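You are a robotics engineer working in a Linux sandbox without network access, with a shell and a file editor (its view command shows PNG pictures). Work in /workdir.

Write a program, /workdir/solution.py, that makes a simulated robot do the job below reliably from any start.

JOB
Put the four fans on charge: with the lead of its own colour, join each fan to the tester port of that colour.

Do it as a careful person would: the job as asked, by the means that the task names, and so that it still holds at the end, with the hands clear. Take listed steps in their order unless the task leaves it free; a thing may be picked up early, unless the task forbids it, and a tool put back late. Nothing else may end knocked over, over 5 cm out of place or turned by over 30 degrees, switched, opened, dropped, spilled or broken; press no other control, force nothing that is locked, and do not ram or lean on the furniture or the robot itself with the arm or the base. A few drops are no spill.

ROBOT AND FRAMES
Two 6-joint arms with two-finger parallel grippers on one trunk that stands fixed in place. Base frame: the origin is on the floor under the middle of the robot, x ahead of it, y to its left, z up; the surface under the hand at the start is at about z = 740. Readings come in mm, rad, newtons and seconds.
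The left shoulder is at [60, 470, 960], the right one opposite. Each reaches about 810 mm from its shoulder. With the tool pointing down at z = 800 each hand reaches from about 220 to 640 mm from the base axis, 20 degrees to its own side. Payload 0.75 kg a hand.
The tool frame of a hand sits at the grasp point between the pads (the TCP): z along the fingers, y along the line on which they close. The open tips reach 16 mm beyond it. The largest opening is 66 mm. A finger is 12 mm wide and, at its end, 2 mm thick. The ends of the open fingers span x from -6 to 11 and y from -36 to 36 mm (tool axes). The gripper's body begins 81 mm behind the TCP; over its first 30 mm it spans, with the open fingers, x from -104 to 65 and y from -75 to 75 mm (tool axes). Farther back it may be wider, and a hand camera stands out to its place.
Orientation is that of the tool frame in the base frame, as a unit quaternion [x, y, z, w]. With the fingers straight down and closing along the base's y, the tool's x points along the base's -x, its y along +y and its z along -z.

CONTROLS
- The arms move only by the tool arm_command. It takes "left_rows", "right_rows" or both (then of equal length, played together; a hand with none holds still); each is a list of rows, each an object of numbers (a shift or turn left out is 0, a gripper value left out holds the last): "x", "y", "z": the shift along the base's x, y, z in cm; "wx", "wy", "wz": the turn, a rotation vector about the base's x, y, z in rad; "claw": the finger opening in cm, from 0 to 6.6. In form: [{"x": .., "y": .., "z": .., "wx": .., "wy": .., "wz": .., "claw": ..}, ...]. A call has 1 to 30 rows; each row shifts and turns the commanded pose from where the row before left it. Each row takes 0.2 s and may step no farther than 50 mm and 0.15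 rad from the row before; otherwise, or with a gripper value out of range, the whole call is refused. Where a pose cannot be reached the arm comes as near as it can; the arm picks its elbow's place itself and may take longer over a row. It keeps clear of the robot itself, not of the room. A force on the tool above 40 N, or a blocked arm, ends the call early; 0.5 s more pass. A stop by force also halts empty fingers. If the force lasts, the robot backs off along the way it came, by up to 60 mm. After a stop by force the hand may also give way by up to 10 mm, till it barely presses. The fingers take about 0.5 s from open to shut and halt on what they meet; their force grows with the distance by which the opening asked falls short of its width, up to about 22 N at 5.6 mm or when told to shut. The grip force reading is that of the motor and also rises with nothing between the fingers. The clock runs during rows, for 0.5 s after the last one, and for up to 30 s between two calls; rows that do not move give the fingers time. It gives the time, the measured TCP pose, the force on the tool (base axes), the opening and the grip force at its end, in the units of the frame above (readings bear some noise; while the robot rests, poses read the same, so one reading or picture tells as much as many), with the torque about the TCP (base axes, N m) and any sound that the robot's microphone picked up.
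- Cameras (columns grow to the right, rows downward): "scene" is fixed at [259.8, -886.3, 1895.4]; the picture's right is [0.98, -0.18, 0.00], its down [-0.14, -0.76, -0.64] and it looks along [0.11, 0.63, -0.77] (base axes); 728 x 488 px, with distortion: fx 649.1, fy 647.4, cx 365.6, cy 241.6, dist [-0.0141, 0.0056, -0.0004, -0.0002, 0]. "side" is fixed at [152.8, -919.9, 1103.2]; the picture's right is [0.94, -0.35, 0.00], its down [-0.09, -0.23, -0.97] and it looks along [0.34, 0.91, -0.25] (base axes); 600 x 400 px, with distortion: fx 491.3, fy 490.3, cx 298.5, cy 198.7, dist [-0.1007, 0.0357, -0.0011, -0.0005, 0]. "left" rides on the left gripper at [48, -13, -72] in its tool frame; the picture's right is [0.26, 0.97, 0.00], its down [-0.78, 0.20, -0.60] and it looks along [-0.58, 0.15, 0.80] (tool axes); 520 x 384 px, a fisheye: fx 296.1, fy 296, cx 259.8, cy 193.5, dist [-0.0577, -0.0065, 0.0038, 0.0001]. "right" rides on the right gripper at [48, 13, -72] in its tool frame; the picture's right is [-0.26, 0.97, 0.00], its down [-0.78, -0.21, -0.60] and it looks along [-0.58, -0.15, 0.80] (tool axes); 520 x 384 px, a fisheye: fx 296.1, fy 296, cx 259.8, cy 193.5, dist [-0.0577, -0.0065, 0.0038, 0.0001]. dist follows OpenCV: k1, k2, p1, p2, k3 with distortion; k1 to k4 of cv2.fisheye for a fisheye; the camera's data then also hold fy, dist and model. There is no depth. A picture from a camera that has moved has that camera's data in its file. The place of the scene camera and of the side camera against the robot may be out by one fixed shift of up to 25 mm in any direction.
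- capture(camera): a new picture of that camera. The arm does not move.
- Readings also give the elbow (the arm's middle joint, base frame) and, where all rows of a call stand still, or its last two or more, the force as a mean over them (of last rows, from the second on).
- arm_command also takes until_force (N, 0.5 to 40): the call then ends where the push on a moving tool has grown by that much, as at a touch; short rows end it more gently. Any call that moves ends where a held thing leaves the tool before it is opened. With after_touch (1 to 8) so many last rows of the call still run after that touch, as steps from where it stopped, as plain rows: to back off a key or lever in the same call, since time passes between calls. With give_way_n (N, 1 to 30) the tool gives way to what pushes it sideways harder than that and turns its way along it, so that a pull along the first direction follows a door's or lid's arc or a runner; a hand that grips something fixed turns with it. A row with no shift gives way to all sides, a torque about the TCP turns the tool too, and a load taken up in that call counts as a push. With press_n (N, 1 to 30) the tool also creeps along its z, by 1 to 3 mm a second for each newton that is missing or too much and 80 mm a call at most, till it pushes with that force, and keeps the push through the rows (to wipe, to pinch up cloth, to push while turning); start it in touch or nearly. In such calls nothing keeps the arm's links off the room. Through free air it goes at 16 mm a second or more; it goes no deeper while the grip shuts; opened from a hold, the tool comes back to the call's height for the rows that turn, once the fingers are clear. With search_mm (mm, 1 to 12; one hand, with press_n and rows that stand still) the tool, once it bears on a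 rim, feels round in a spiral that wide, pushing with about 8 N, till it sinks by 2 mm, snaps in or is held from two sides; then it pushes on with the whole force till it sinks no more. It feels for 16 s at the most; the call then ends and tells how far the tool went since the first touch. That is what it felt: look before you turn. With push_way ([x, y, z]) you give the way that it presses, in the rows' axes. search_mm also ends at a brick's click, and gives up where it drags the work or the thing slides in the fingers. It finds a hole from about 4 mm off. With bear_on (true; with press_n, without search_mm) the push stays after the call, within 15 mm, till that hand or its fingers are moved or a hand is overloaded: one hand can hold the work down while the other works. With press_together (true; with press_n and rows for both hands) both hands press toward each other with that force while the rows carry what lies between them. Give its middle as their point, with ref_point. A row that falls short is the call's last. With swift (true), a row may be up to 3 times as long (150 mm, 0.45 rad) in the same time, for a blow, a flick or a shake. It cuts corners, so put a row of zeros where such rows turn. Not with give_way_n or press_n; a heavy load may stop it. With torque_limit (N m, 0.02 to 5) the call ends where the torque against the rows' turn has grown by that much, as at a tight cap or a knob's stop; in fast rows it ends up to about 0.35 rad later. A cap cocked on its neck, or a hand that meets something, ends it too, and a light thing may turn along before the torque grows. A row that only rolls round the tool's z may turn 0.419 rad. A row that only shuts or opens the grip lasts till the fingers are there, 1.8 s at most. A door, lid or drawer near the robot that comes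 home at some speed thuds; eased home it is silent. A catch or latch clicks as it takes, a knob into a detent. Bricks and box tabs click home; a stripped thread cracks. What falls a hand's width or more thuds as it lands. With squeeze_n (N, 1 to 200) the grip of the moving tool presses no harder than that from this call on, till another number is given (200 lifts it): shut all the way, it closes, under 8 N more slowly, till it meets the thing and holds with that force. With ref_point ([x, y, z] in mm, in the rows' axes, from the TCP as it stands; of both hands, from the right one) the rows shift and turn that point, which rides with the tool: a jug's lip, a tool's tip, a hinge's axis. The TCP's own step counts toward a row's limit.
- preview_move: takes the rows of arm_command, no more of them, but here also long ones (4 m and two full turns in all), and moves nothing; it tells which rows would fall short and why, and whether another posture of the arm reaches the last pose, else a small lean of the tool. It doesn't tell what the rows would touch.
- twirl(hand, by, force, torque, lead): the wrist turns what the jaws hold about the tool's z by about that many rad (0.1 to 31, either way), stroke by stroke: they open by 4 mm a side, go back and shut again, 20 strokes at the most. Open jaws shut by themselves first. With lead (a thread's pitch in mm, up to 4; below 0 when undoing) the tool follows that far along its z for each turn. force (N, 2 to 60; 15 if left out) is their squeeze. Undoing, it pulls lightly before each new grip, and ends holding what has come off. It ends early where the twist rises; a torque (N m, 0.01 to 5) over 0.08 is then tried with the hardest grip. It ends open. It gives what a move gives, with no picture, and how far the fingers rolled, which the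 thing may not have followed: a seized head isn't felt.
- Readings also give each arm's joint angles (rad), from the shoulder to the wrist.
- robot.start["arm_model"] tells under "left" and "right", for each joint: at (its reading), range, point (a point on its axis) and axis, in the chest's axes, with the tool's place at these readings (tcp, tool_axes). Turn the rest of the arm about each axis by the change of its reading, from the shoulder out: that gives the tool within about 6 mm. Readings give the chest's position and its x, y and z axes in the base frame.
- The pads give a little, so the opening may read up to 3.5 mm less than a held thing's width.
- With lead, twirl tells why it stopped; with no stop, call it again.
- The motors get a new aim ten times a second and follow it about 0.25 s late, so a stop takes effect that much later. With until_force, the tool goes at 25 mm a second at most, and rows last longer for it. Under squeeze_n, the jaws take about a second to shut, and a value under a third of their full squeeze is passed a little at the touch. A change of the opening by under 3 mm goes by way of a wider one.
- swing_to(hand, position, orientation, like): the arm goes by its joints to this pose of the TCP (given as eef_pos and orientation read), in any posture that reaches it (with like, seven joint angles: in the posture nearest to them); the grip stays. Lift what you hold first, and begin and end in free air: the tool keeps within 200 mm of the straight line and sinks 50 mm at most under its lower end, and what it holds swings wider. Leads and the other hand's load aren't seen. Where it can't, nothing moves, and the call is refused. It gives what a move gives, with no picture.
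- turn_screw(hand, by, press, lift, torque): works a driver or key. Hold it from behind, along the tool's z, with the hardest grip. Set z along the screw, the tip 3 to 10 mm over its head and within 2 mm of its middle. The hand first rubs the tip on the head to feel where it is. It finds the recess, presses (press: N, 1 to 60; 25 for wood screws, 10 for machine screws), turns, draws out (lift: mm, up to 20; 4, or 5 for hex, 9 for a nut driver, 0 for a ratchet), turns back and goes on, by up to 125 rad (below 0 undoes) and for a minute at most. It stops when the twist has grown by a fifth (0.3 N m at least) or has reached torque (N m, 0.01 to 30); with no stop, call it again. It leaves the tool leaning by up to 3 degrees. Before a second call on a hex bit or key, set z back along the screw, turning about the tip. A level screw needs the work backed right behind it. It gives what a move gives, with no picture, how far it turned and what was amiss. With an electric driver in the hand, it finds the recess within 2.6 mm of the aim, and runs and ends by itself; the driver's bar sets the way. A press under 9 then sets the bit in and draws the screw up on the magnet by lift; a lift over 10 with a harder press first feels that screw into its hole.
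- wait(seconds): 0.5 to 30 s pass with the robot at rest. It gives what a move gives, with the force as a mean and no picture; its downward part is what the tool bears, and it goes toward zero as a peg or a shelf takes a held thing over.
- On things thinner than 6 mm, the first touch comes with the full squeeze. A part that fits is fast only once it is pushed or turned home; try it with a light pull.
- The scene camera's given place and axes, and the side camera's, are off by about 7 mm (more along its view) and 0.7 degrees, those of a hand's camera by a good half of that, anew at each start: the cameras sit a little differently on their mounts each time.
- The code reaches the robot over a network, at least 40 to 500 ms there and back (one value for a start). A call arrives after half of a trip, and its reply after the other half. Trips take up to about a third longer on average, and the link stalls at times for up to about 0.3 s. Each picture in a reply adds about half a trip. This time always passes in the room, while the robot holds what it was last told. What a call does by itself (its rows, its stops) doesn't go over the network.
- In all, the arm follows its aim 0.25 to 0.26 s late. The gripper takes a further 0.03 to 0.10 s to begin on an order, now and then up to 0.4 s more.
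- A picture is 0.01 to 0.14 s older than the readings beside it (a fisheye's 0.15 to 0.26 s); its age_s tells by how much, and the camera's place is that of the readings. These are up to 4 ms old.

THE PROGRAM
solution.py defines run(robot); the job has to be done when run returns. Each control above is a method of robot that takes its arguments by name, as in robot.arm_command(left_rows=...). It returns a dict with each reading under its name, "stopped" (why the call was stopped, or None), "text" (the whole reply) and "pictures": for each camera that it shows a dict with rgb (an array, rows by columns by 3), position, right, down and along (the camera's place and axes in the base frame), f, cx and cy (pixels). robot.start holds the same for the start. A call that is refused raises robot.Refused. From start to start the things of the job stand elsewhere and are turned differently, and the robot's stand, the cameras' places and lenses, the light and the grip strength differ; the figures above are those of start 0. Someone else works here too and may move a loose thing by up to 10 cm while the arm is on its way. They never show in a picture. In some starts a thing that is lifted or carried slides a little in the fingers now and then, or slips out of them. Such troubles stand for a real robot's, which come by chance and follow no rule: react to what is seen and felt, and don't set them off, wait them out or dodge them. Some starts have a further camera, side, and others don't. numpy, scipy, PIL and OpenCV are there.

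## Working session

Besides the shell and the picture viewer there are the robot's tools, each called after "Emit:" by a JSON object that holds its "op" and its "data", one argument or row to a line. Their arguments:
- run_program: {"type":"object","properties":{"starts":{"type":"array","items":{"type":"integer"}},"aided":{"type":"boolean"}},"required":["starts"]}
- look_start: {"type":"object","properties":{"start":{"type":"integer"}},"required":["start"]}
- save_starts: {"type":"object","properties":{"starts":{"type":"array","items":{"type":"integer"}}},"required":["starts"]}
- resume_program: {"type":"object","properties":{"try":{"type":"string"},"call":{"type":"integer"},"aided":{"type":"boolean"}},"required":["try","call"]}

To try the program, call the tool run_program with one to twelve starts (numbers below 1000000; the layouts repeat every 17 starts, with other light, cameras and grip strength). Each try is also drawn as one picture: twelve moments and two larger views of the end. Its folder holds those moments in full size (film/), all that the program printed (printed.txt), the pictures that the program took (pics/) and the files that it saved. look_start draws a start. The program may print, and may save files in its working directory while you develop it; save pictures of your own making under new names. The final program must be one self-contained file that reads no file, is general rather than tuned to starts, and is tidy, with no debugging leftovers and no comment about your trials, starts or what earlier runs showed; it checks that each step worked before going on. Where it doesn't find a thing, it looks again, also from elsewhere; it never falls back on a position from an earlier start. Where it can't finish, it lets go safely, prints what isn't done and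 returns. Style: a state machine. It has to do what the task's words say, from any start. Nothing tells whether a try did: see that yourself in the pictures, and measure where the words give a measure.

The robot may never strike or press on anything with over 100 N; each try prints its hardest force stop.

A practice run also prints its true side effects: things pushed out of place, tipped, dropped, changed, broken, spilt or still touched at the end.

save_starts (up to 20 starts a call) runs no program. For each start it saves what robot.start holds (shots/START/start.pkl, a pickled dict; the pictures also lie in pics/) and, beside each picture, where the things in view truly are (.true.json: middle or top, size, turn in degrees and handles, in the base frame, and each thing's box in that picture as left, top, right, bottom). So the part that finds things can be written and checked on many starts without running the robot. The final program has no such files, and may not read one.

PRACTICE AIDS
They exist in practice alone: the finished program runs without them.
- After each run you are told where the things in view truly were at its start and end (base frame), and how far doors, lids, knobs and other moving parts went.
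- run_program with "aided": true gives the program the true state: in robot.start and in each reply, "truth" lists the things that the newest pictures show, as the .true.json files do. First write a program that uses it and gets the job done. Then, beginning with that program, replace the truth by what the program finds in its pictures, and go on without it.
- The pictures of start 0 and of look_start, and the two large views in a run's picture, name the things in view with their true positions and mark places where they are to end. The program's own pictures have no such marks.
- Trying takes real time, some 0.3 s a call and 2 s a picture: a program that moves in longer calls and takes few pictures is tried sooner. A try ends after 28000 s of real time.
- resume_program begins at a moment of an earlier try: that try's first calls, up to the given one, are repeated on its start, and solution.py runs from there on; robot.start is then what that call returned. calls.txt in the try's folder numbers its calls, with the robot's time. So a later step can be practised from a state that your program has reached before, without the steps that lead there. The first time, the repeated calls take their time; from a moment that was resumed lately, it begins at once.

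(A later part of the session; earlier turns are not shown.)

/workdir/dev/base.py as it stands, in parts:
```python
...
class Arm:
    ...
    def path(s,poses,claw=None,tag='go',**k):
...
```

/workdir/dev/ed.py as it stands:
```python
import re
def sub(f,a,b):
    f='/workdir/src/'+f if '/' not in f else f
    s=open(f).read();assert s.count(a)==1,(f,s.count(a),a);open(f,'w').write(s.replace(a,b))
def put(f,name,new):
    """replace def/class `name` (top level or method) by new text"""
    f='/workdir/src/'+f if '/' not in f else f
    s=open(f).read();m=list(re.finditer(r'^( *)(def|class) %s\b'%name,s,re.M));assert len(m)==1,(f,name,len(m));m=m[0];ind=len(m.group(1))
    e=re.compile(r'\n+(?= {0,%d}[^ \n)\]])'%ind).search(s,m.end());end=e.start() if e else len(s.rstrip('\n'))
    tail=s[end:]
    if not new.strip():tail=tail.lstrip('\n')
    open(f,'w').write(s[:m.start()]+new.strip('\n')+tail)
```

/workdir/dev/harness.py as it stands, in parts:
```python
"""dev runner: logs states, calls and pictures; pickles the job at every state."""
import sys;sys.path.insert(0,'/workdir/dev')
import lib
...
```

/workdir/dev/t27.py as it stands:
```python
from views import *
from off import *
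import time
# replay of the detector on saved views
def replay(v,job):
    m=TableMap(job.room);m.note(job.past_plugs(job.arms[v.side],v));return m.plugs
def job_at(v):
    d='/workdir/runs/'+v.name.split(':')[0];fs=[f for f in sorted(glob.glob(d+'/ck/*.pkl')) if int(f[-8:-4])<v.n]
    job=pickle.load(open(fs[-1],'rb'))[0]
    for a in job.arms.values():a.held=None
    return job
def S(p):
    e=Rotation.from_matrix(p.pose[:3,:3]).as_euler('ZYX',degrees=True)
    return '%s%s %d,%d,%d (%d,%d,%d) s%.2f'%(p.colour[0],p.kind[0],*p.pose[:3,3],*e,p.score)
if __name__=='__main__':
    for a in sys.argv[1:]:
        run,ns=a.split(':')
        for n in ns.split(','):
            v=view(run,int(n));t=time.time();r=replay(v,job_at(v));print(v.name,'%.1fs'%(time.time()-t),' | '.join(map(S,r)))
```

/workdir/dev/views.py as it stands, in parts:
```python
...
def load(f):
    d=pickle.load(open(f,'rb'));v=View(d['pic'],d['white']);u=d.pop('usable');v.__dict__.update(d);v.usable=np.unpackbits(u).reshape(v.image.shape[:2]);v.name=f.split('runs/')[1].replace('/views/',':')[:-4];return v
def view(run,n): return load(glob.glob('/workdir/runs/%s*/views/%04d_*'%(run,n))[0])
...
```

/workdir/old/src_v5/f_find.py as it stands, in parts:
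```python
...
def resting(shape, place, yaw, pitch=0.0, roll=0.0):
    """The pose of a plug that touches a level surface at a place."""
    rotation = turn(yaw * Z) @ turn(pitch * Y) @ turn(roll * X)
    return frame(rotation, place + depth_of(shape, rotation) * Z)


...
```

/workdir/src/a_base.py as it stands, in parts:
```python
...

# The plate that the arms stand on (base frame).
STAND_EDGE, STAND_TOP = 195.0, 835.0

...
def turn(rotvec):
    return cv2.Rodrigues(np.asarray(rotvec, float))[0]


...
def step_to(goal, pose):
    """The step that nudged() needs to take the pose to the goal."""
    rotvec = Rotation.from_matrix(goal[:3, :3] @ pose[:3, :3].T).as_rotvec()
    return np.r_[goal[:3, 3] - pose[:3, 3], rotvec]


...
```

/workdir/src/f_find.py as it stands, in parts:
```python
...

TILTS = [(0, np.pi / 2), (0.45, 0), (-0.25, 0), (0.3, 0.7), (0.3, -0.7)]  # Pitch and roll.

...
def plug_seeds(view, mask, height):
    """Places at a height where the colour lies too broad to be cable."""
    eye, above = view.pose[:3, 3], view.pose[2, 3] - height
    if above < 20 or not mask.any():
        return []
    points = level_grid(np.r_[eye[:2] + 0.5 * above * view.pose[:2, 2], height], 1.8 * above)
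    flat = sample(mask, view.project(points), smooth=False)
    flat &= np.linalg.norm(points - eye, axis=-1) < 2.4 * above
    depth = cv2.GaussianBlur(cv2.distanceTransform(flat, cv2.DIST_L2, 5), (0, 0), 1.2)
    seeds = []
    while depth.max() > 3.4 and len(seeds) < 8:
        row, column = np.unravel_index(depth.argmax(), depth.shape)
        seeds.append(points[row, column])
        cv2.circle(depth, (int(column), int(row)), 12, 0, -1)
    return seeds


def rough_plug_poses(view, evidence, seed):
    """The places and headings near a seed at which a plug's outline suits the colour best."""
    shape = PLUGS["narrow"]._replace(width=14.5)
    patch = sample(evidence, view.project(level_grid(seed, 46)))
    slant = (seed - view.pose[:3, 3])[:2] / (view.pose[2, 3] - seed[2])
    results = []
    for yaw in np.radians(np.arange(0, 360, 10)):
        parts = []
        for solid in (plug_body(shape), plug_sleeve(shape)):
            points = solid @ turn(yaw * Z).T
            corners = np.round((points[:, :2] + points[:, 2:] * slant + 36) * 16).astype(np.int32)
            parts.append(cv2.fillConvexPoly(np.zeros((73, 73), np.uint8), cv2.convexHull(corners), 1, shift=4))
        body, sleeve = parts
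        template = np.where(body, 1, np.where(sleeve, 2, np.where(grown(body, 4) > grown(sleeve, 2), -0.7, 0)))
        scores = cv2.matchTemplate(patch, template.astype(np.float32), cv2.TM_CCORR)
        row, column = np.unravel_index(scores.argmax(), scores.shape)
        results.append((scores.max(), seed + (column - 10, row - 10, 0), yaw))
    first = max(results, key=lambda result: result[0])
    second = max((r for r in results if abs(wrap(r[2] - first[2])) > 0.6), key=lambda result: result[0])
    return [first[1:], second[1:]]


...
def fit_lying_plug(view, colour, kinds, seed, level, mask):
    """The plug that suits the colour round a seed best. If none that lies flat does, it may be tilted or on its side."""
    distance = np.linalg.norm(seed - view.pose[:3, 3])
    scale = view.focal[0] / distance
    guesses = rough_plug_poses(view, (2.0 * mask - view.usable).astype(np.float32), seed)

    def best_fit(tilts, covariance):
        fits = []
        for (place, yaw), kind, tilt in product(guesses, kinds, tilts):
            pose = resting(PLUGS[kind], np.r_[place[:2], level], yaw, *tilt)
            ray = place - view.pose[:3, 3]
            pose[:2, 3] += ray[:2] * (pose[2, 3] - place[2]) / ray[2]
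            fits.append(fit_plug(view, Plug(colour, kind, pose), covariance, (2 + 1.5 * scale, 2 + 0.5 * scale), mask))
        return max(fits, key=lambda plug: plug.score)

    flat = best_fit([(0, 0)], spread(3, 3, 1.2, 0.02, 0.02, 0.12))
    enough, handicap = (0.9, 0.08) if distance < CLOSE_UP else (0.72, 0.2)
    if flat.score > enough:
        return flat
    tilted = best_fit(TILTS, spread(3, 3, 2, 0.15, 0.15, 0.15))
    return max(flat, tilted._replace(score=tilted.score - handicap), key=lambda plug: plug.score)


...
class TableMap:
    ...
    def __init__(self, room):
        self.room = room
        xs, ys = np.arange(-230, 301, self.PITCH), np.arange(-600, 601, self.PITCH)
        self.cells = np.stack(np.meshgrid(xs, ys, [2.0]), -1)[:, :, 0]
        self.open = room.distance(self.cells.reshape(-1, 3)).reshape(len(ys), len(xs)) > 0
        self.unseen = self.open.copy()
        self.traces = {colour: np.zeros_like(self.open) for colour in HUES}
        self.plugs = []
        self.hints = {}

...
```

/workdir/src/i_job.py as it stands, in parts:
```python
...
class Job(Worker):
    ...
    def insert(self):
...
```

View /workdir/v/m.png

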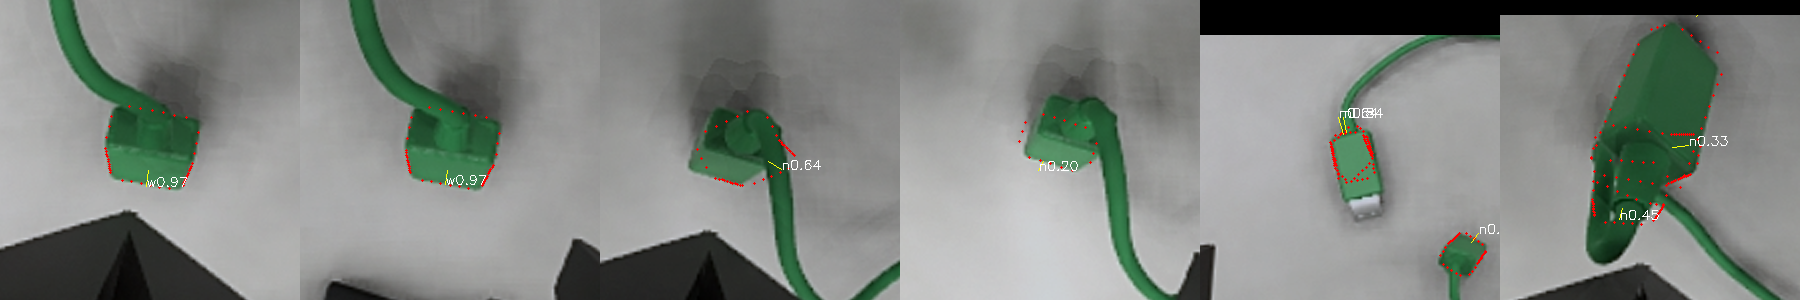

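```bash
cd /workdir && cat > /tmp/e3.py <<'E'
import sys;sys.path.insert(0,'/workdir/dev')
from ed import *
# --- tilted templates
sub('f_find.py','TILTS = [(0, np.pi / 2), (0.45, 0), (-0.25, 0), (0.3, 0.7), (0.3, -0.7)]','TILTS = [(0, np.pi / 2), (0.4, 0), (0.7, 0), (-0.25, 0), (0.2, 0.7), (0.2, -0.7)]')
sub('f_find.py','''def rough_plug_poses(view, evidence, seed):
    """The places and headings near a seed at which a plug's outline suits the colour best."""''','''def rough_plug_poses(view, evidence, seed, tilt):
    """The places and headings near a seed at which the outline of a plug with this tilt suits the colour best."""''')
sub('f_find.py','points = solid @ turn(yaw * Z).T','points = solid @ resting(shape, seed, yaw, *tilt)[:3, :3].T')
sub('f_find.py','''    guesses = rough_plug_poses(view, (2.0 * mask - view.usable).astype(np.float32), seed)

    def best_fit(tilts, covariance):
        fits = []
        for (place, yaw), kind, tilt in product(guesses, kinds, tilts):
''','''    evidence = (2.0 * mask - view.usable).astype(np.float32)

    def best_fit(tilts, covariance):
        fits = []
        guesses = [(*guess, tilt) for tilt in tilts for guess in rough_plug_poses(view, evidence, seed, tilt)]
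        for (place, yaw, tilt), kind in product(guesses, kinds):
''')
# --- table edge
sub('a_base.py','# The plate that the arms stand on (base frame).\nSTAND_EDGE, STAND_TOP = 195.0, 835.0','# The table\'s near edge and its half length; the plate that the arms stand on (base frame).\nTABLE_EDGE, TABLE_HALF = -235.0, 600.0\nSTAND_EDGE, STAND_TOP = 188.0, 828.0')
sub('f_find.py','np.arange(-230, 301, self.PITCH), np.arange(-600, 601, self.PITCH)','np.arange(TABLE_EDGE, 301, self.PITCH), np.arange(-TABLE_HALF, TABLE_HALF + 1, self.PITCH)')
sub('f_find.py','flat &= np.linalg.norm(points - eye, axis=-1) < 2.4 * above','flat &= (np.linalg.norm(points - eye, axis=-1) < 2.4 * above) & (points[..., 0] > TABLE_EDGE)')
E
python3 /tmp/e3.py; cd dev; python3 t27.py 041:637,639,481,483,446,435 042_start79:298,303,308; cat > t33.py <<'E'
# hover views: new detector against what the run found
from t27 import *
fs=[f for p in sys.argv[1:] for f in sorted(glob.glob('/workdir/runs/%s*/views/*approach*'%p))];T=0
for f in fs:
    v=load(f);old=[p for p in v.found if p.distance<150];t=time.time();new=[p for p in replay(v,job_at(v)) if p.distance<150];T+=time.time()-t
    o=max(old,key=lambda p:p.score,default=None);n=max(new,key=lambda p:p.score,default=None)
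    if o is None and n is None:continue
    if o is None or n is None or abs(o.score-n.score)>.06 or np.abs(step_to(o.pose,n.pose)*(1,1,1,15,15,15)).max()>3:print(v.name,o and S(o),'->',n and S(n),flush=True)
print(len(fs),T)
E
python3 t33.py 042_start7[379] 042_start8 041
```

```text
041_start51:0637_approach 0.6s gw 4,308,9 (-71,27,0) s0.89 | gn -56,308,3 (106,0,0) s0.85
041_start51:0639_approach 0.6s gw 5,309,10 (-72,27,0) s0.89 | gn -56,309,3 (106,0,0) s0.85
041_start51:0481_approach 0.2s 
041_start51:0483_approach 0.2s 
041_start51:0446_find 0.4s gw -69,379,6 (17,0,0) s0.97
041_start51:0435_approach 1.4s gw 5,415,9 (-128,84,-5) s0.64 | gn 23,445,8 (58,11,74) s0.55
042_start79:0298_approach 0.4s bn -128,-24,6 (135,7,44) s0.84
042_start79:0303_approach 0.7s bn -241,69,3 (17,0,0) s0.43
042_start79:0308_approach 0.2s pn -232,126,3 (2,-2,96) s0.73
042_start77:0229_approach yn -105,-201,7 (-60,0,13) s0.88 -> yn -107,-198,11 (-60,2,25) s0.82
042_start77:0260_approach yn -77,-198,14 (-50,-3,0) s0.97 -> yn -77,-198,14 (-51,-6,-4) s0.82
042_start79:0162_approach bw -102,-26,7 (89,8,0) s0.78 -> bw -102,-25,6 (89,7,1) s0.89
042_start79:0298_approach bn -126,-25,5 (145,-4,44) s0.92 -> bn -128,-24,6 (135,7,44) s0.84
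042_start79:0308_approach pn -247,123,12 (-179,23,66) s0.83 -> pn -232,126,3 (2,-2,96) s0.73
042_start79:0322_approach bn -69,-77,9 (-17,13,9) s0.68 -> bn -64,-78,7 (-25,26,0) s0.86
042_start79:0358_approach bn -46,-77,8 (-1,16,0) s0.50 -> bn -43,-77,7 (1,22,-1) s0.71
042_start79:0360_approach bn -45,-77,8 (1,21,0) s0.66 -> bn -42,-76,6 (2,21,0) s0.84
042_start79:0545_approach pn -36,344,5 (63,1,0) s0.82 -> pn -37,343,7 (63,4,-1) s0.89
042_start79:0735_approach pn -85,429,10 (106,10,95) s0.84 -> pn -86,432,9 (105,10,97) s0.70
042_start79:0806_approach pn -169,354,9 (113,2,-38) s0.78 -> pn -170,355,7 (113,2,-32) s0.85
042_start81:0114_approach bw -11,-404,3 (-37,0,1) s1.00 -> yw 71,-401,4 (-67,1,0) s1.00
041_start51:0435_approach gw 9,422,12 (57,36,1) s0.65 -> gw 5,415,9 (-128,84,-5) s0.64
041_start51:0565_approach gw -32,325,8 (143,-18,91) s0.55 -> None
041_start51:0567_approach gw -31,325,8 (143,-17,91) s0.51 -> gw -31,325,9 (145,-15,91) s0.45
041_start51:0584_approach gw -26,343,7 (-23,3,90) s0.84 -> gw -28,344,6 (-23,9,90) s0.92
041_start51:0637_approach gn -56,308,3 (106,0,0) s0.85 -> gw 4,308,9 (-71,27,0) s0.89
041_start51:0639_approach gn -56,309,3 (106,0,0) s0.85 -> gw 5,309,10 (-72,27,0) s0.89
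041_start51:0644_approach gn -56,309,3 (106,0,0) s0.82 -> gw 5,309,10 (-71,27,0) s0.87
041_start51:0646_approach gn -56,308,3 (106,0,0) s0.82 -> gw 5,309,10 (-71,28,0) s0.87
041_start51:0651_approach gn -55,307,3 (100,-8,3) s0.77 -> gw 5,309,10 (-71,27,0) s0.89
041_start51:0653_approach gn -55,313,6 (103,-4,82) s0.85 -> gw 4,309,10 (-72,28,0) s0.89
041_start51:0658_approach gn -56,307,3 (101,-8,4) s0.77 -> gw 5,308,10 (-71,28,0) s0.89
112 28.32257080078125
```

```bash
cd /workdir && ls && wc -l src/*.py
```

```text
__pycache__
dev
old
pics
runs
shots
solution.py
src
start0
tools_montage.py
v
   129 src/a_base.py
   182 src/b_view.py
   197 src/c_models.py
   308 src/d_arm.py
   175 src/e_plan.py
   277 src/f_find.py
   134 src/g_skills.py
   361 src/h_hands.py
   248 src/i_job.py
  2011 total
```

```bash
cd /workdir && cat src/a_base.py src/d_arm.py
```

```text
"""Join each of four fans to the tester port of its colour with the lead of that colour.

All places are in the bench frame: the origin lies on the table under the middle of the tester's
front, x points into the tester, y to the left and z up. Units are mm and rad. Each arm finds this
frame with its own camera and learns from it how far its readings are off.
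"""
from collections import Counter, defaultdict, namedtuple
from copy import copy
from itertools import product

import cv2
import numpy as np
from scipy.ndimage import gaussian_filter1d
from scipy.optimize import least_squares
from scipy.sparse.csgraph import dijkstra
from scipy.spatial.transform import Rotation

TABLE_Z = 740.0
HUES = {"green": 139, "purple": 260, "blue": 218, "yellow": 47}
LEAD_SATURATIONS = {"green": 0.55, "purple": 0.5, "blue": 0.7, "yellow": 0.76}
CHROMA = {"green": (-0.6, 1.0, -0.4), "purple": (0.1, -1.0, 0.9),
          "blue": (-0.9, -0.1, 1.0), "yellow": (0.65, 0.35, -1.0)}
LIGHT = (1 / 3, 1 / 3, 1 / 3)
DARK = (-1 / 3, -1 / 3, -1 / 3)
X, Y, Z = np.eye(3)

# The tester, its ports, and the fans in their holders.
TESTER_DEPTH, TESTER_HALF, TESTER_TOP = 120.0, 220.0, 55.1
PORT_YS, PORT_Z, PORT_RIM = (125.0, 42.0, -42.0, -125.0), 30.7, (7.31, 3.47)
PLATE_HALF, PLATE_ZS = 19.09, (15.12, 47.18)
LABEL_XS = (12.36, 31.15)
FAN_YS = (159.0, 53.0, -53.0, -159.0)
HOLDER_XS, HOLDER_HALF, HOLDER_TOP = (59.83, 103.44), 27.44, 93.0
HANDLE_XS, HANDLE_HALF, HANDLE_ROUND = (65.5, 97.4), 21.61, 3.0
SOCKET_Z, SOCKET_HOLE = 130.7, (4.79, 1.72)
LAMP_Y, LAMP_Z, LAMP_RADIUS = 13.66, 126.84, 1.86
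HEAD_XS, HEAD_Z, HEAD_RADIUS = (65.3, 109.0), 213.5, 47.84
KNOB_XS, KNOB_RADIUS = (109.0, 122.0), 15.0
TAB_XS, TAB_END, TAB_TOP = (49.0, 71.0), 241.0, 6.0

# The table's near edge and its half length; the plate that the arms stand on (base frame).
TABLE_EDGE, TABLE_HALF = -235.0, 600.0
STAND_EDGE, STAND_TOP = 188.0, 828.0

# A plug's frame sits in the middle of its coloured body, with x toward the metal shell.
PlugShape = namedtuple("PlugShape", "length width height shell")
PLUGS = {"wide": PlugShape(28.0, 16.0, 9.0, 9.0), "narrow": PlugShape(28.0, 13.0, 8.2, 5.0)}
Plug = namedtuple("Plug", "colour kind pose score distance", defaults=(1.0, 0.0))
OTHER_END = {"wide": "narrow", "narrow": "wide"}
PLUG_ROUND, SLEEVE_LENGTH = 1.2, 11.0
LEAD_LENGTH = 460.0  # From the middle of one plug to the middle of the other.
CLOSE_UP = 150.0  # From nearer than this, a picture shows which end of its lead a plug is and how it is tilted.
GLANCING = 0.13  # A glossy face seen at a flatter angle than this mirrors what lies behind it.

# The corner of the fingertips that lies lowest when the hand leans forward (tool frame).
TIP = np.array([8.45, 0.0, 16.0])


# ---------------------------------------------------------------- geometry

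def unit(v):
    v = np.asarray(v, float)
    return v / np.maximum(np.linalg.norm(v, axis=-1, keepdims=True), 1e-12)


def turn(rotvec):
    return cv2.Rodrigues(np.asarray(rotvec, float))[0]


def frame(rotation=np.eye(3), place=(0, 0, 0)):
    pose = np.eye(4)
    pose[:3, :3], pose[:3, 3] = rotation, place
    return pose


def inverse(pose):
    return frame(pose[:3, :3].T, -pose[:3, :3].T @ pose[:3, 3])


def carry(pose, points):
    return np.asarray(points, float) @ pose[:3, :3].T + pose[:3, 3]


def nudged(pose, step):
    """The pose shifted by step[:3] and turned about its own origin by step[3:], in outer axes."""
    return frame(turn(step[3:]) @ pose[:3, :3], pose[:3, 3] + step[:3])


def shifted(pose, offset):
    return frame(pose[:3, :3], pose[:3, 3] + offset)


def step_to(goal, pose):
    """The step that nudged() needs to take the pose to the goal."""
    rotvec = Rotation.from_matrix(goal[:3, :3] @ pose[:3, :3].T).as_rotvec()
    return np.r_[goal[:3, 3] - pose[:3, 3], rotvec]


def wrap(angle):
    return (angle + np.pi) % (2 * np.pi) - np.pi


def gap_between(first, second):
    return np.linalg.norm(first[:3, 3] - second[:3, 3])


def heading(yaw):
    return np.array([np.cos(yaw), np.sin(yaw), 0.0])


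def yaw_of(pose):
    return np.arctan2(pose[1, 0], pose[0, 0])


def footprint(pose):
    """The level frame on the table under a pose."""
    return frame(turn(yaw_of(pose) * Z), pose[:3, 3] * (1, 1, 0))


def hand_pose(tip, yaw=0.0, lean=0.0, roll=0.0):
    """The tool pose with the fingertips at a place, leaning from the vertical toward a heading and to its left."""
    rotation = turn(yaw * Z) @ turn(roll * X) @ turn(-lean * Y) @ np.diag([-1.0, 1.0, -1.0])
    return frame(rotation, np.asarray(tip, float) - rotation @ TIP)


def box_corners(xs, ys, zs):
    return np.array([(x, y, z) for x in xs for y in ys for z in zs], float)


# ---------------------------------------------------------------- the arms

class Chain:
    """Forward and inverse kinematics of one arm, in the base frame."""

    JOINTS = [0, 1, 3, 4, 5, 6]
    MASSES = np.array([0.8, 0.79, 0.32, 0.41, 0.115, 0.85])
    MARGINS = np.array([0.3, 0.02, 0.4, 0.12, 0.1, 0.1])
    LEAST_WRIST_BEND = 0.13  # Rows cannot take the wrist through its straight position.

    def __init__(self, start, side):
        model = start["arm_model"][side]
        chest = frame(np.array(start["chest axes"]).T, start["chest position"])
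        self.rest = np.array(model["at"])[self.JOINTS]
        self.limits = np.array(model["range"])[self.JOINTS] + self.MARGINS[:, None] * (1, -1)
        self.limits[4, 0] = self.LEAST_WRIST_BEND
        self.points = carry(chest, np.array(model["point"])[self.JOINTS])
        self.axes = unit(np.array(model["axis"])[self.JOINTS] @ chest[:3, :3].T)
        u, _, v = np.linalg.svd(np.array(model["tool_axes"]).T)
        self.tool = chest @ frame(u @ v, model["tcp"])

    def forward(self, angles):
        """The tool's pose, and a point on each joint's axis and its direction."""
        pose, points, axes = np.eye(4), [], []
        for point, axis, angle in zip(self.points, self.axes, angles - self.rest):
            points.append(carry(pose, point))
            axes.append(pose[:3, :3] @ axis)
            rotation = turn(axis * angle)
            pose = pose @ frame(rotation, point - rotation @ point)
        return pose @ self.tool, np.array(points), np.array(axes)

    def pose(self, angles):
        return self.forward(angles)[0]

    def jacobian(self, angles):
        pose, points, axes = self.forward(angles)
        return np.vstack([np.cross(axes, pose[:3, 3] - points).T, axes.T])

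    def weight_torques(self, angles):
        pose, points, axes = self.forward(angles)
        middles = np.vstack([0.45 * points[:5] + 0.55 * points[1:], carry(pose, (-20, 0, -90))])
        moments = [(self.MASSES[i:, None] * (middles[i:] - points[i])).sum(0) for i in range(6)]
        return (np.cross(moments, -0.00981 * Z) * axes).sum(1)

    def _fold(self, wrist):
        """The arm's heading, the upper arm's lean and the elbow's bend that put the wrist at a place."""
        upper, fore = np.linalg.norm(self.points[[2, 4]] - self.points[[1, 2]], axis=1)
        x, y, z = wrist - self.points[1]
        bend = np.arccos(np.clip((x * x + y * y + z * z - upper ** 2 - fore ** 2) / (2 * upper * fore), -1, 1))
        lean = np.arctan2(np.hypot(x, y), z) - np.arctan2(fore * np.sin(bend), upper + fore * np.cos(bend))
        return np.array([np.arctan2(y, x) * self.axes[0, 2], lean, bend])

    def solve(self, goal):
        """The joint angles for a pose. A second pass makes up for the rounding in the arm's model."""
        angles = self._closed_form(goal)
        return angles + wrap(angles - self._closed_form(self.pose(angles)))

    def _closed_form(self, goal):
        wrist = carry(goal @ inverse(self.tool), self.points[4])
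        arm = self.rest[:3] + self._fold(wrist) - self._fold(self.points[4])
        pose, _, axes = self.forward(np.r_[arm, 0, 0, 0])
        basis = np.array([axes[3], axes[4], np.cross(axes[3], axes[4])])
        m = basis @ goal[:3, :3] @ pose[:3, :3].T @ basis.T
        twist, bend = np.arctan2(m[1, 0], -m[2, 0]), np.arccos(np.clip(m[0, 0], -1, 1))
        roll = np.arctan2(m[0, 1], m[0, 2]) * np.sign(axes[3] @ axes[5])
        return np.r_[arm, twist, bend, roll]

    def allows(self, angles):
        return bool(np.all((angles > self.limits[:, 0]) & (angles < self.limits[:, 1])))


class Calibration:
    """A Kalman filter on what lies between an arm's readings and its true pose in the bench frame."""

    SPREAD = np.r_[0.012, 0.015, 0.015, 0.04, 0.04, 0.04,      # joint offsets
                   0.002, 0.003, 0.015, 0.015,                 # sag of four joints under weight
                   1.5, 1.5, 1.5, 0.004, 0.004, 0.004,         # place of the tool on the wrist
                   25, 25, 3, 0.004, 0.004, 0.03]              # place of the bench
    SLOP = np.diag(np.square([0.4, 0.4, 0.4, 0.0018, 0.0018, 0.0018]))

    def __init__(self, chain):
        self.chain = chain
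        self.reset(np.array([0, 0, TABLE_Z]))

    def reset(self, bench_place):
        self.bench = frame(place=-np.asarray(bench_place, float))
        self.state = np.zeros(len(self.SPREAD))
        self.covariance = np.diag(self.SPREAD ** 2)

    def _bending(self, angles, state):
        return state[:6] + np.r_[0, state[6:10], 0] * self.chain.weight_torques(angles)

    def _ends(self, state):
        """The base's true pose in the bench frame, and the tool's on the wrist."""
        return nudged(np.eye(4), state[16:]) @ self.bench, nudged(np.eye(4), state[10:16])

    def true_pose(self, angles, read_pose=None, state=None):
        state = self.state if state is None else state
        base, tool = self._ends(state)
        pose = self.chain.pose(angles + self._bending(angles, state))
        if read_pose is not None:
            pose = pose @ inverse(self.chain.pose(angles)) @ read_pose
        return base @ pose @ tool

    def angles_for(self, goal):
        """The joint readings at which the tool truly has this pose."""
        base, tool = self._ends(self.state)
        bent = self.chain.solve(inverse(base) @ goal @ inverse(tool))
        return bent - self._bending(bent - self.state[:6], self.state)

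    def predict(self, angles, read_pose, mount):
        """A camera's true pose and how it depends on the state."""
        pose = self.true_pose(angles, read_pose) @ mount
        columns = [step_to(self.true_pose(angles, read_pose, self.state + probe) @ mount, pose) / probe.sum()
                   for probe in np.diag(0.01 * self.SPREAD)]
        return pose, np.array(columns).T

    def update(self, jacobian, information, pull):
        blur = np.linalg.inv(np.eye(6) + information @ self.SLOP)
        self.covariance = np.linalg.inv(np.linalg.inv(self.covariance) + jacobian.T @ blur @ information @ jacobian)
        self.state = self.state + self.covariance @ jacobian.T @ blur @ pull


class Arm:
    """Moves one arm to true poses in the bench frame, making up for its soft and sticky joints."""

    FRICTION = np.array([0.003, 0.0195, 0.008, 0.0025, 0.004, 0.004])
    SAG = np.array([0.0, 0.0029, 0.0015, 0.0069, 0.0049, 0.0])
    STIFFNESS = np.array([135.0, 265.0, 250.0, 85.0, 200.0, 60.0])

    def __init__(self, robot, side):
        self.robot, self.side = robot, side
        self.sign = 1 if side == "left" else -1
        self.chain = Chain(robot.start, side)
        self.calibration = Calibration(self.chain)
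        self.held = None  # The plug in the fingers, with its pose in the tool frame.
        self.heard = set()
        self.note(robot.start)
        self.bias = np.zeros(6)
        self.command = self.chain.pose(0.28 * self.angles + 0.72 * self.resting_aim(self.angles))  # Friction bears the rest.
        self.usual_lag = np.zeros(3)
        self.slop = np.eye(4)
        picture = robot.start["pictures"].get(side) or robot.capture(camera=side)["pictures"][side]
        self.white = white_of(picture["rgb"])
        self.read_mount = inverse(self.read_pose) @ View(picture, self.white).read_pose
        self.mount = self.read_mount

    def note(self, reply):
        side = self.side
        self.reply = reply
        self.read_pose = frame(Rotation.from_quat(reply[side + "_orientation"]).as_matrix(), reply[side + "_eef_pos"])
        self.angles = self.chain.solve(self.read_pose)
        self.opening = reply[side + "_width"]
        self.force = np.array(reply[side + "_ft_force"])
        self.heard |= {sound for sound in ("snap", "pop") if sound in str(reply.get("heard"))}

    @property
    def pose(self):
        return self.calibration.true_pose(self.angles, self.read_pose) @ self.slop

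    @property
    def tip(self):
        return carry(self.pose, TIP)

    @property
    def shoulder(self):
        return carry(self.calibration.bench, self.chain.points[1])

    @property
    def aim(self):
        return self.chain.solve(self.command)

    @property
    def lag(self):
        return self.command[:3, 3] - self.read_pose[:3, 3]

    def resting_aim(self, angles):
        """The aim that holds the joints at these angles against the arm's weight."""
        return angles + self.bias - self.SAG * self.chain.weight_torques(angles)

    def angles_for(self, goal):
        return self.calibration.angles_for(goal @ inverse(self.slop))

    def posture_for(self, goal):
        """The joint angles for a pose, or None if it is out of reach."""
        angles = self.angles_for(goal)
        return angles if self.chain.allows(angles) else None

    def jacobian(self, point):
        """How a point of the tool and the tool's axes follow the joints."""
        jacobian = self.chain.jacobian(self.angles)
        jacobian[:3] += np.cross(jacobian[3:].T, self.read_pose[:3, :3] @ point).T
        return np.kron(np.eye(2), (self.pose @ inverse(self.read_pose))[:3, :3]) @ jacobian

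    def give(self):
        """By how many mm the fingertips yield to each newton from below."""
        return (self.jacobian(TIP)[2] ** 2 / self.STIFFNESS).sum() / 1000

    def rows_by(self, step, stride):
        """Rows that nudge the command by a step, in whole tenths of a mm, no farther than the stride at a time."""
        count = int(max(1, np.ceil(np.linalg.norm(step[:3]) / stride), np.ceil(np.linalg.norm(step[3:]) / 0.13)))
        shifts = np.diff(np.round(np.linspace(np.zeros(3), step[:3], count + 1), 1), axis=0)
        self.command = nudged(self.command, np.r_[shifts.sum(0), step[3:]])
        return [dict(zip(("x", "y", "z", "wx", "wy", "wz"), map(float, np.r_[shift / 10, step[3:] / count])))
                for shift in shifts]

    def rows_to(self, aim, stride):
        return self.rows_by(step_to(self.chain.pose(aim), self.command), stride)

    def rows_along(self, shift, stride):
        return self.rows_by(np.r_[(self.read_pose @ inverse(self.pose))[:3, :3] @ shift, 0, 0, 0], stride)

    def play(self, rows, opening=None, rest=0):
        """Run the rows; tells whether the arm went all the way."""
        rows = rows + [{"x": 0.0} for _ in range(rest)]
        if opening is not None:
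            rows[0]["claw"] = float(opening) / 10
        for first in range(0, len(rows), 30):
            try:
                self.note(self.robot.arm_command(**{self.side + "_rows": rows[first:first + 30]}))
                short = "out of reach" in self.reply["text"]
            except self.robot.Refused:
                short = True
            if self.reply["stopped"]:
                self.command = self.read_pose
                return False
            if short:
                self.command = self.chain.pose(self.resting_aim(self.angles))
                return False
        return True

    def follow(self, path, opening=None, stride=40.0, rest=0, touching=False):
        """Go through sets of joint angles, all joints moving evenly, so that the wrist bends as planned."""
        rows, aim, angles = [], self.aim, self.angles
        for target in path:
            lag = self.FRICTION * np.clip((target - angles) / 0.004, -1, 1)
            end = self.resting_aim(target) + lag
            step = step_to(self.chain.pose(end), self.chain.pose(aim))
            count = int(max(1.1 * np.linalg.norm(step[:3]) / stride, np.linalg.norm(step[3:]) / 0.115,
                            np.abs(end - aim).max() / 0.13)) + 1
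            rows += [{"x": 0.0}] if rows else []
            for between in np.linspace(aim, end, count + 1)[1:]:
                rows += self.rows_to(between, 48)
            aim, angles = end, target
        done = self.play(rows, opening, rest)
        if done and not touching:
            self.learn_bias(angles, 0.4 * (np.abs(lag) >= self.FRICTION))
        return done

    def move(self, *goals, **options):
        """A short move, which is left undone if it would take a joint past its limit."""
        path = [self.angles_for(goal) for goal in goals]
        if np.abs(np.diff([self.angles] + path, axis=0)).max() > np.pi:
            return False
        return self.follow(np.clip(path, *(self.chain.limits + (-0.05, 0.02)).T), **options)

    def learn_bias(self, wanted, gain):
        miss = wanted - self.angles
        if wanted[4] > 0.25 and np.abs(miss).max() < 0.06:
            self.bias += gain * miss

    def run_up(self, goal, offset):
        """Come to the goal slowly from an offset, so that each joint has taken up its friction on the way."""
        end = self.angles_for(goal)
        start = self.angles_for(shifted(goal, offset))
        aim = self.resting_aim(end) + self.FRICTION * np.clip((end - start) / 0.006, -1, 1)
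        ramp = step_to(self.chain.pose(end), self.chain.pose(start)) * (1, 1, 1, 0, 0, 0)
        rows = self.rows_by(step_to(nudged(self.chain.pose(aim), -ramp), self.command), 30) + [{"x": 0.0}]
        done = self.play(rows + self.rows_by(ramp, 3))
        if done:
            self.learn_bias(end, 0.6)
        self.usual_lag = self.lag
        return done

    def creep(self, point, place, stride=3.0):
        """Carry on from a run-up till a point of the tool is at a place. A turn would make the wrist jump."""
        done = self.play(self.rows_along(place - carry(self.pose, point) + self.usual_lag - self.lag, stride))
        self.usual_lag = 0.55 * self.usual_lag + 0.45 * self.lag
        return done

    def push(self, point, shift, force):
        """Shift a point of the tool, and strain the joints so that it pushes with so much more force."""
        jacobian = self.jacobian(point)
        change = np.linalg.solve(jacobian, np.r_[shift, 0, 0, 0]) + jacobian[:3].T @ force / 1000 / self.STIFFNESS
        return self.play(self.rows_to(self.aim + change, 1.5))

    def settle(self, goal, sink):
        """Come straight down to a pose from just above it, and a little beyond so as to touch."""
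        return self.play(self.rows_along(carry(goal, TIP) - self.tip - sink * Z, 5))

    def relax(self):
        """Take the strain out of the joints, so that the hand stays put when it lets go."""
        self.play(self.rows_to(self.resting_aim(self.angles), 4))

    def grip(self, opening, rest=2):
        return self.play([], opening, rest)

    def capture(self):
        view = View(self.robot.capture(camera=self.side)["pictures"][self.side], self.white)
        view.read_tool = view.read_pose @ inverse(self.read_mount)
        view.pose = self.calibration.true_pose(self.angles, view.read_tool) @ self.slop @ self.mount
        return view

    def look(self):
        view = self.capture()
        return view.without(view.hull_mask(finger_solids(self.opening), self.mount, margin=3))
```

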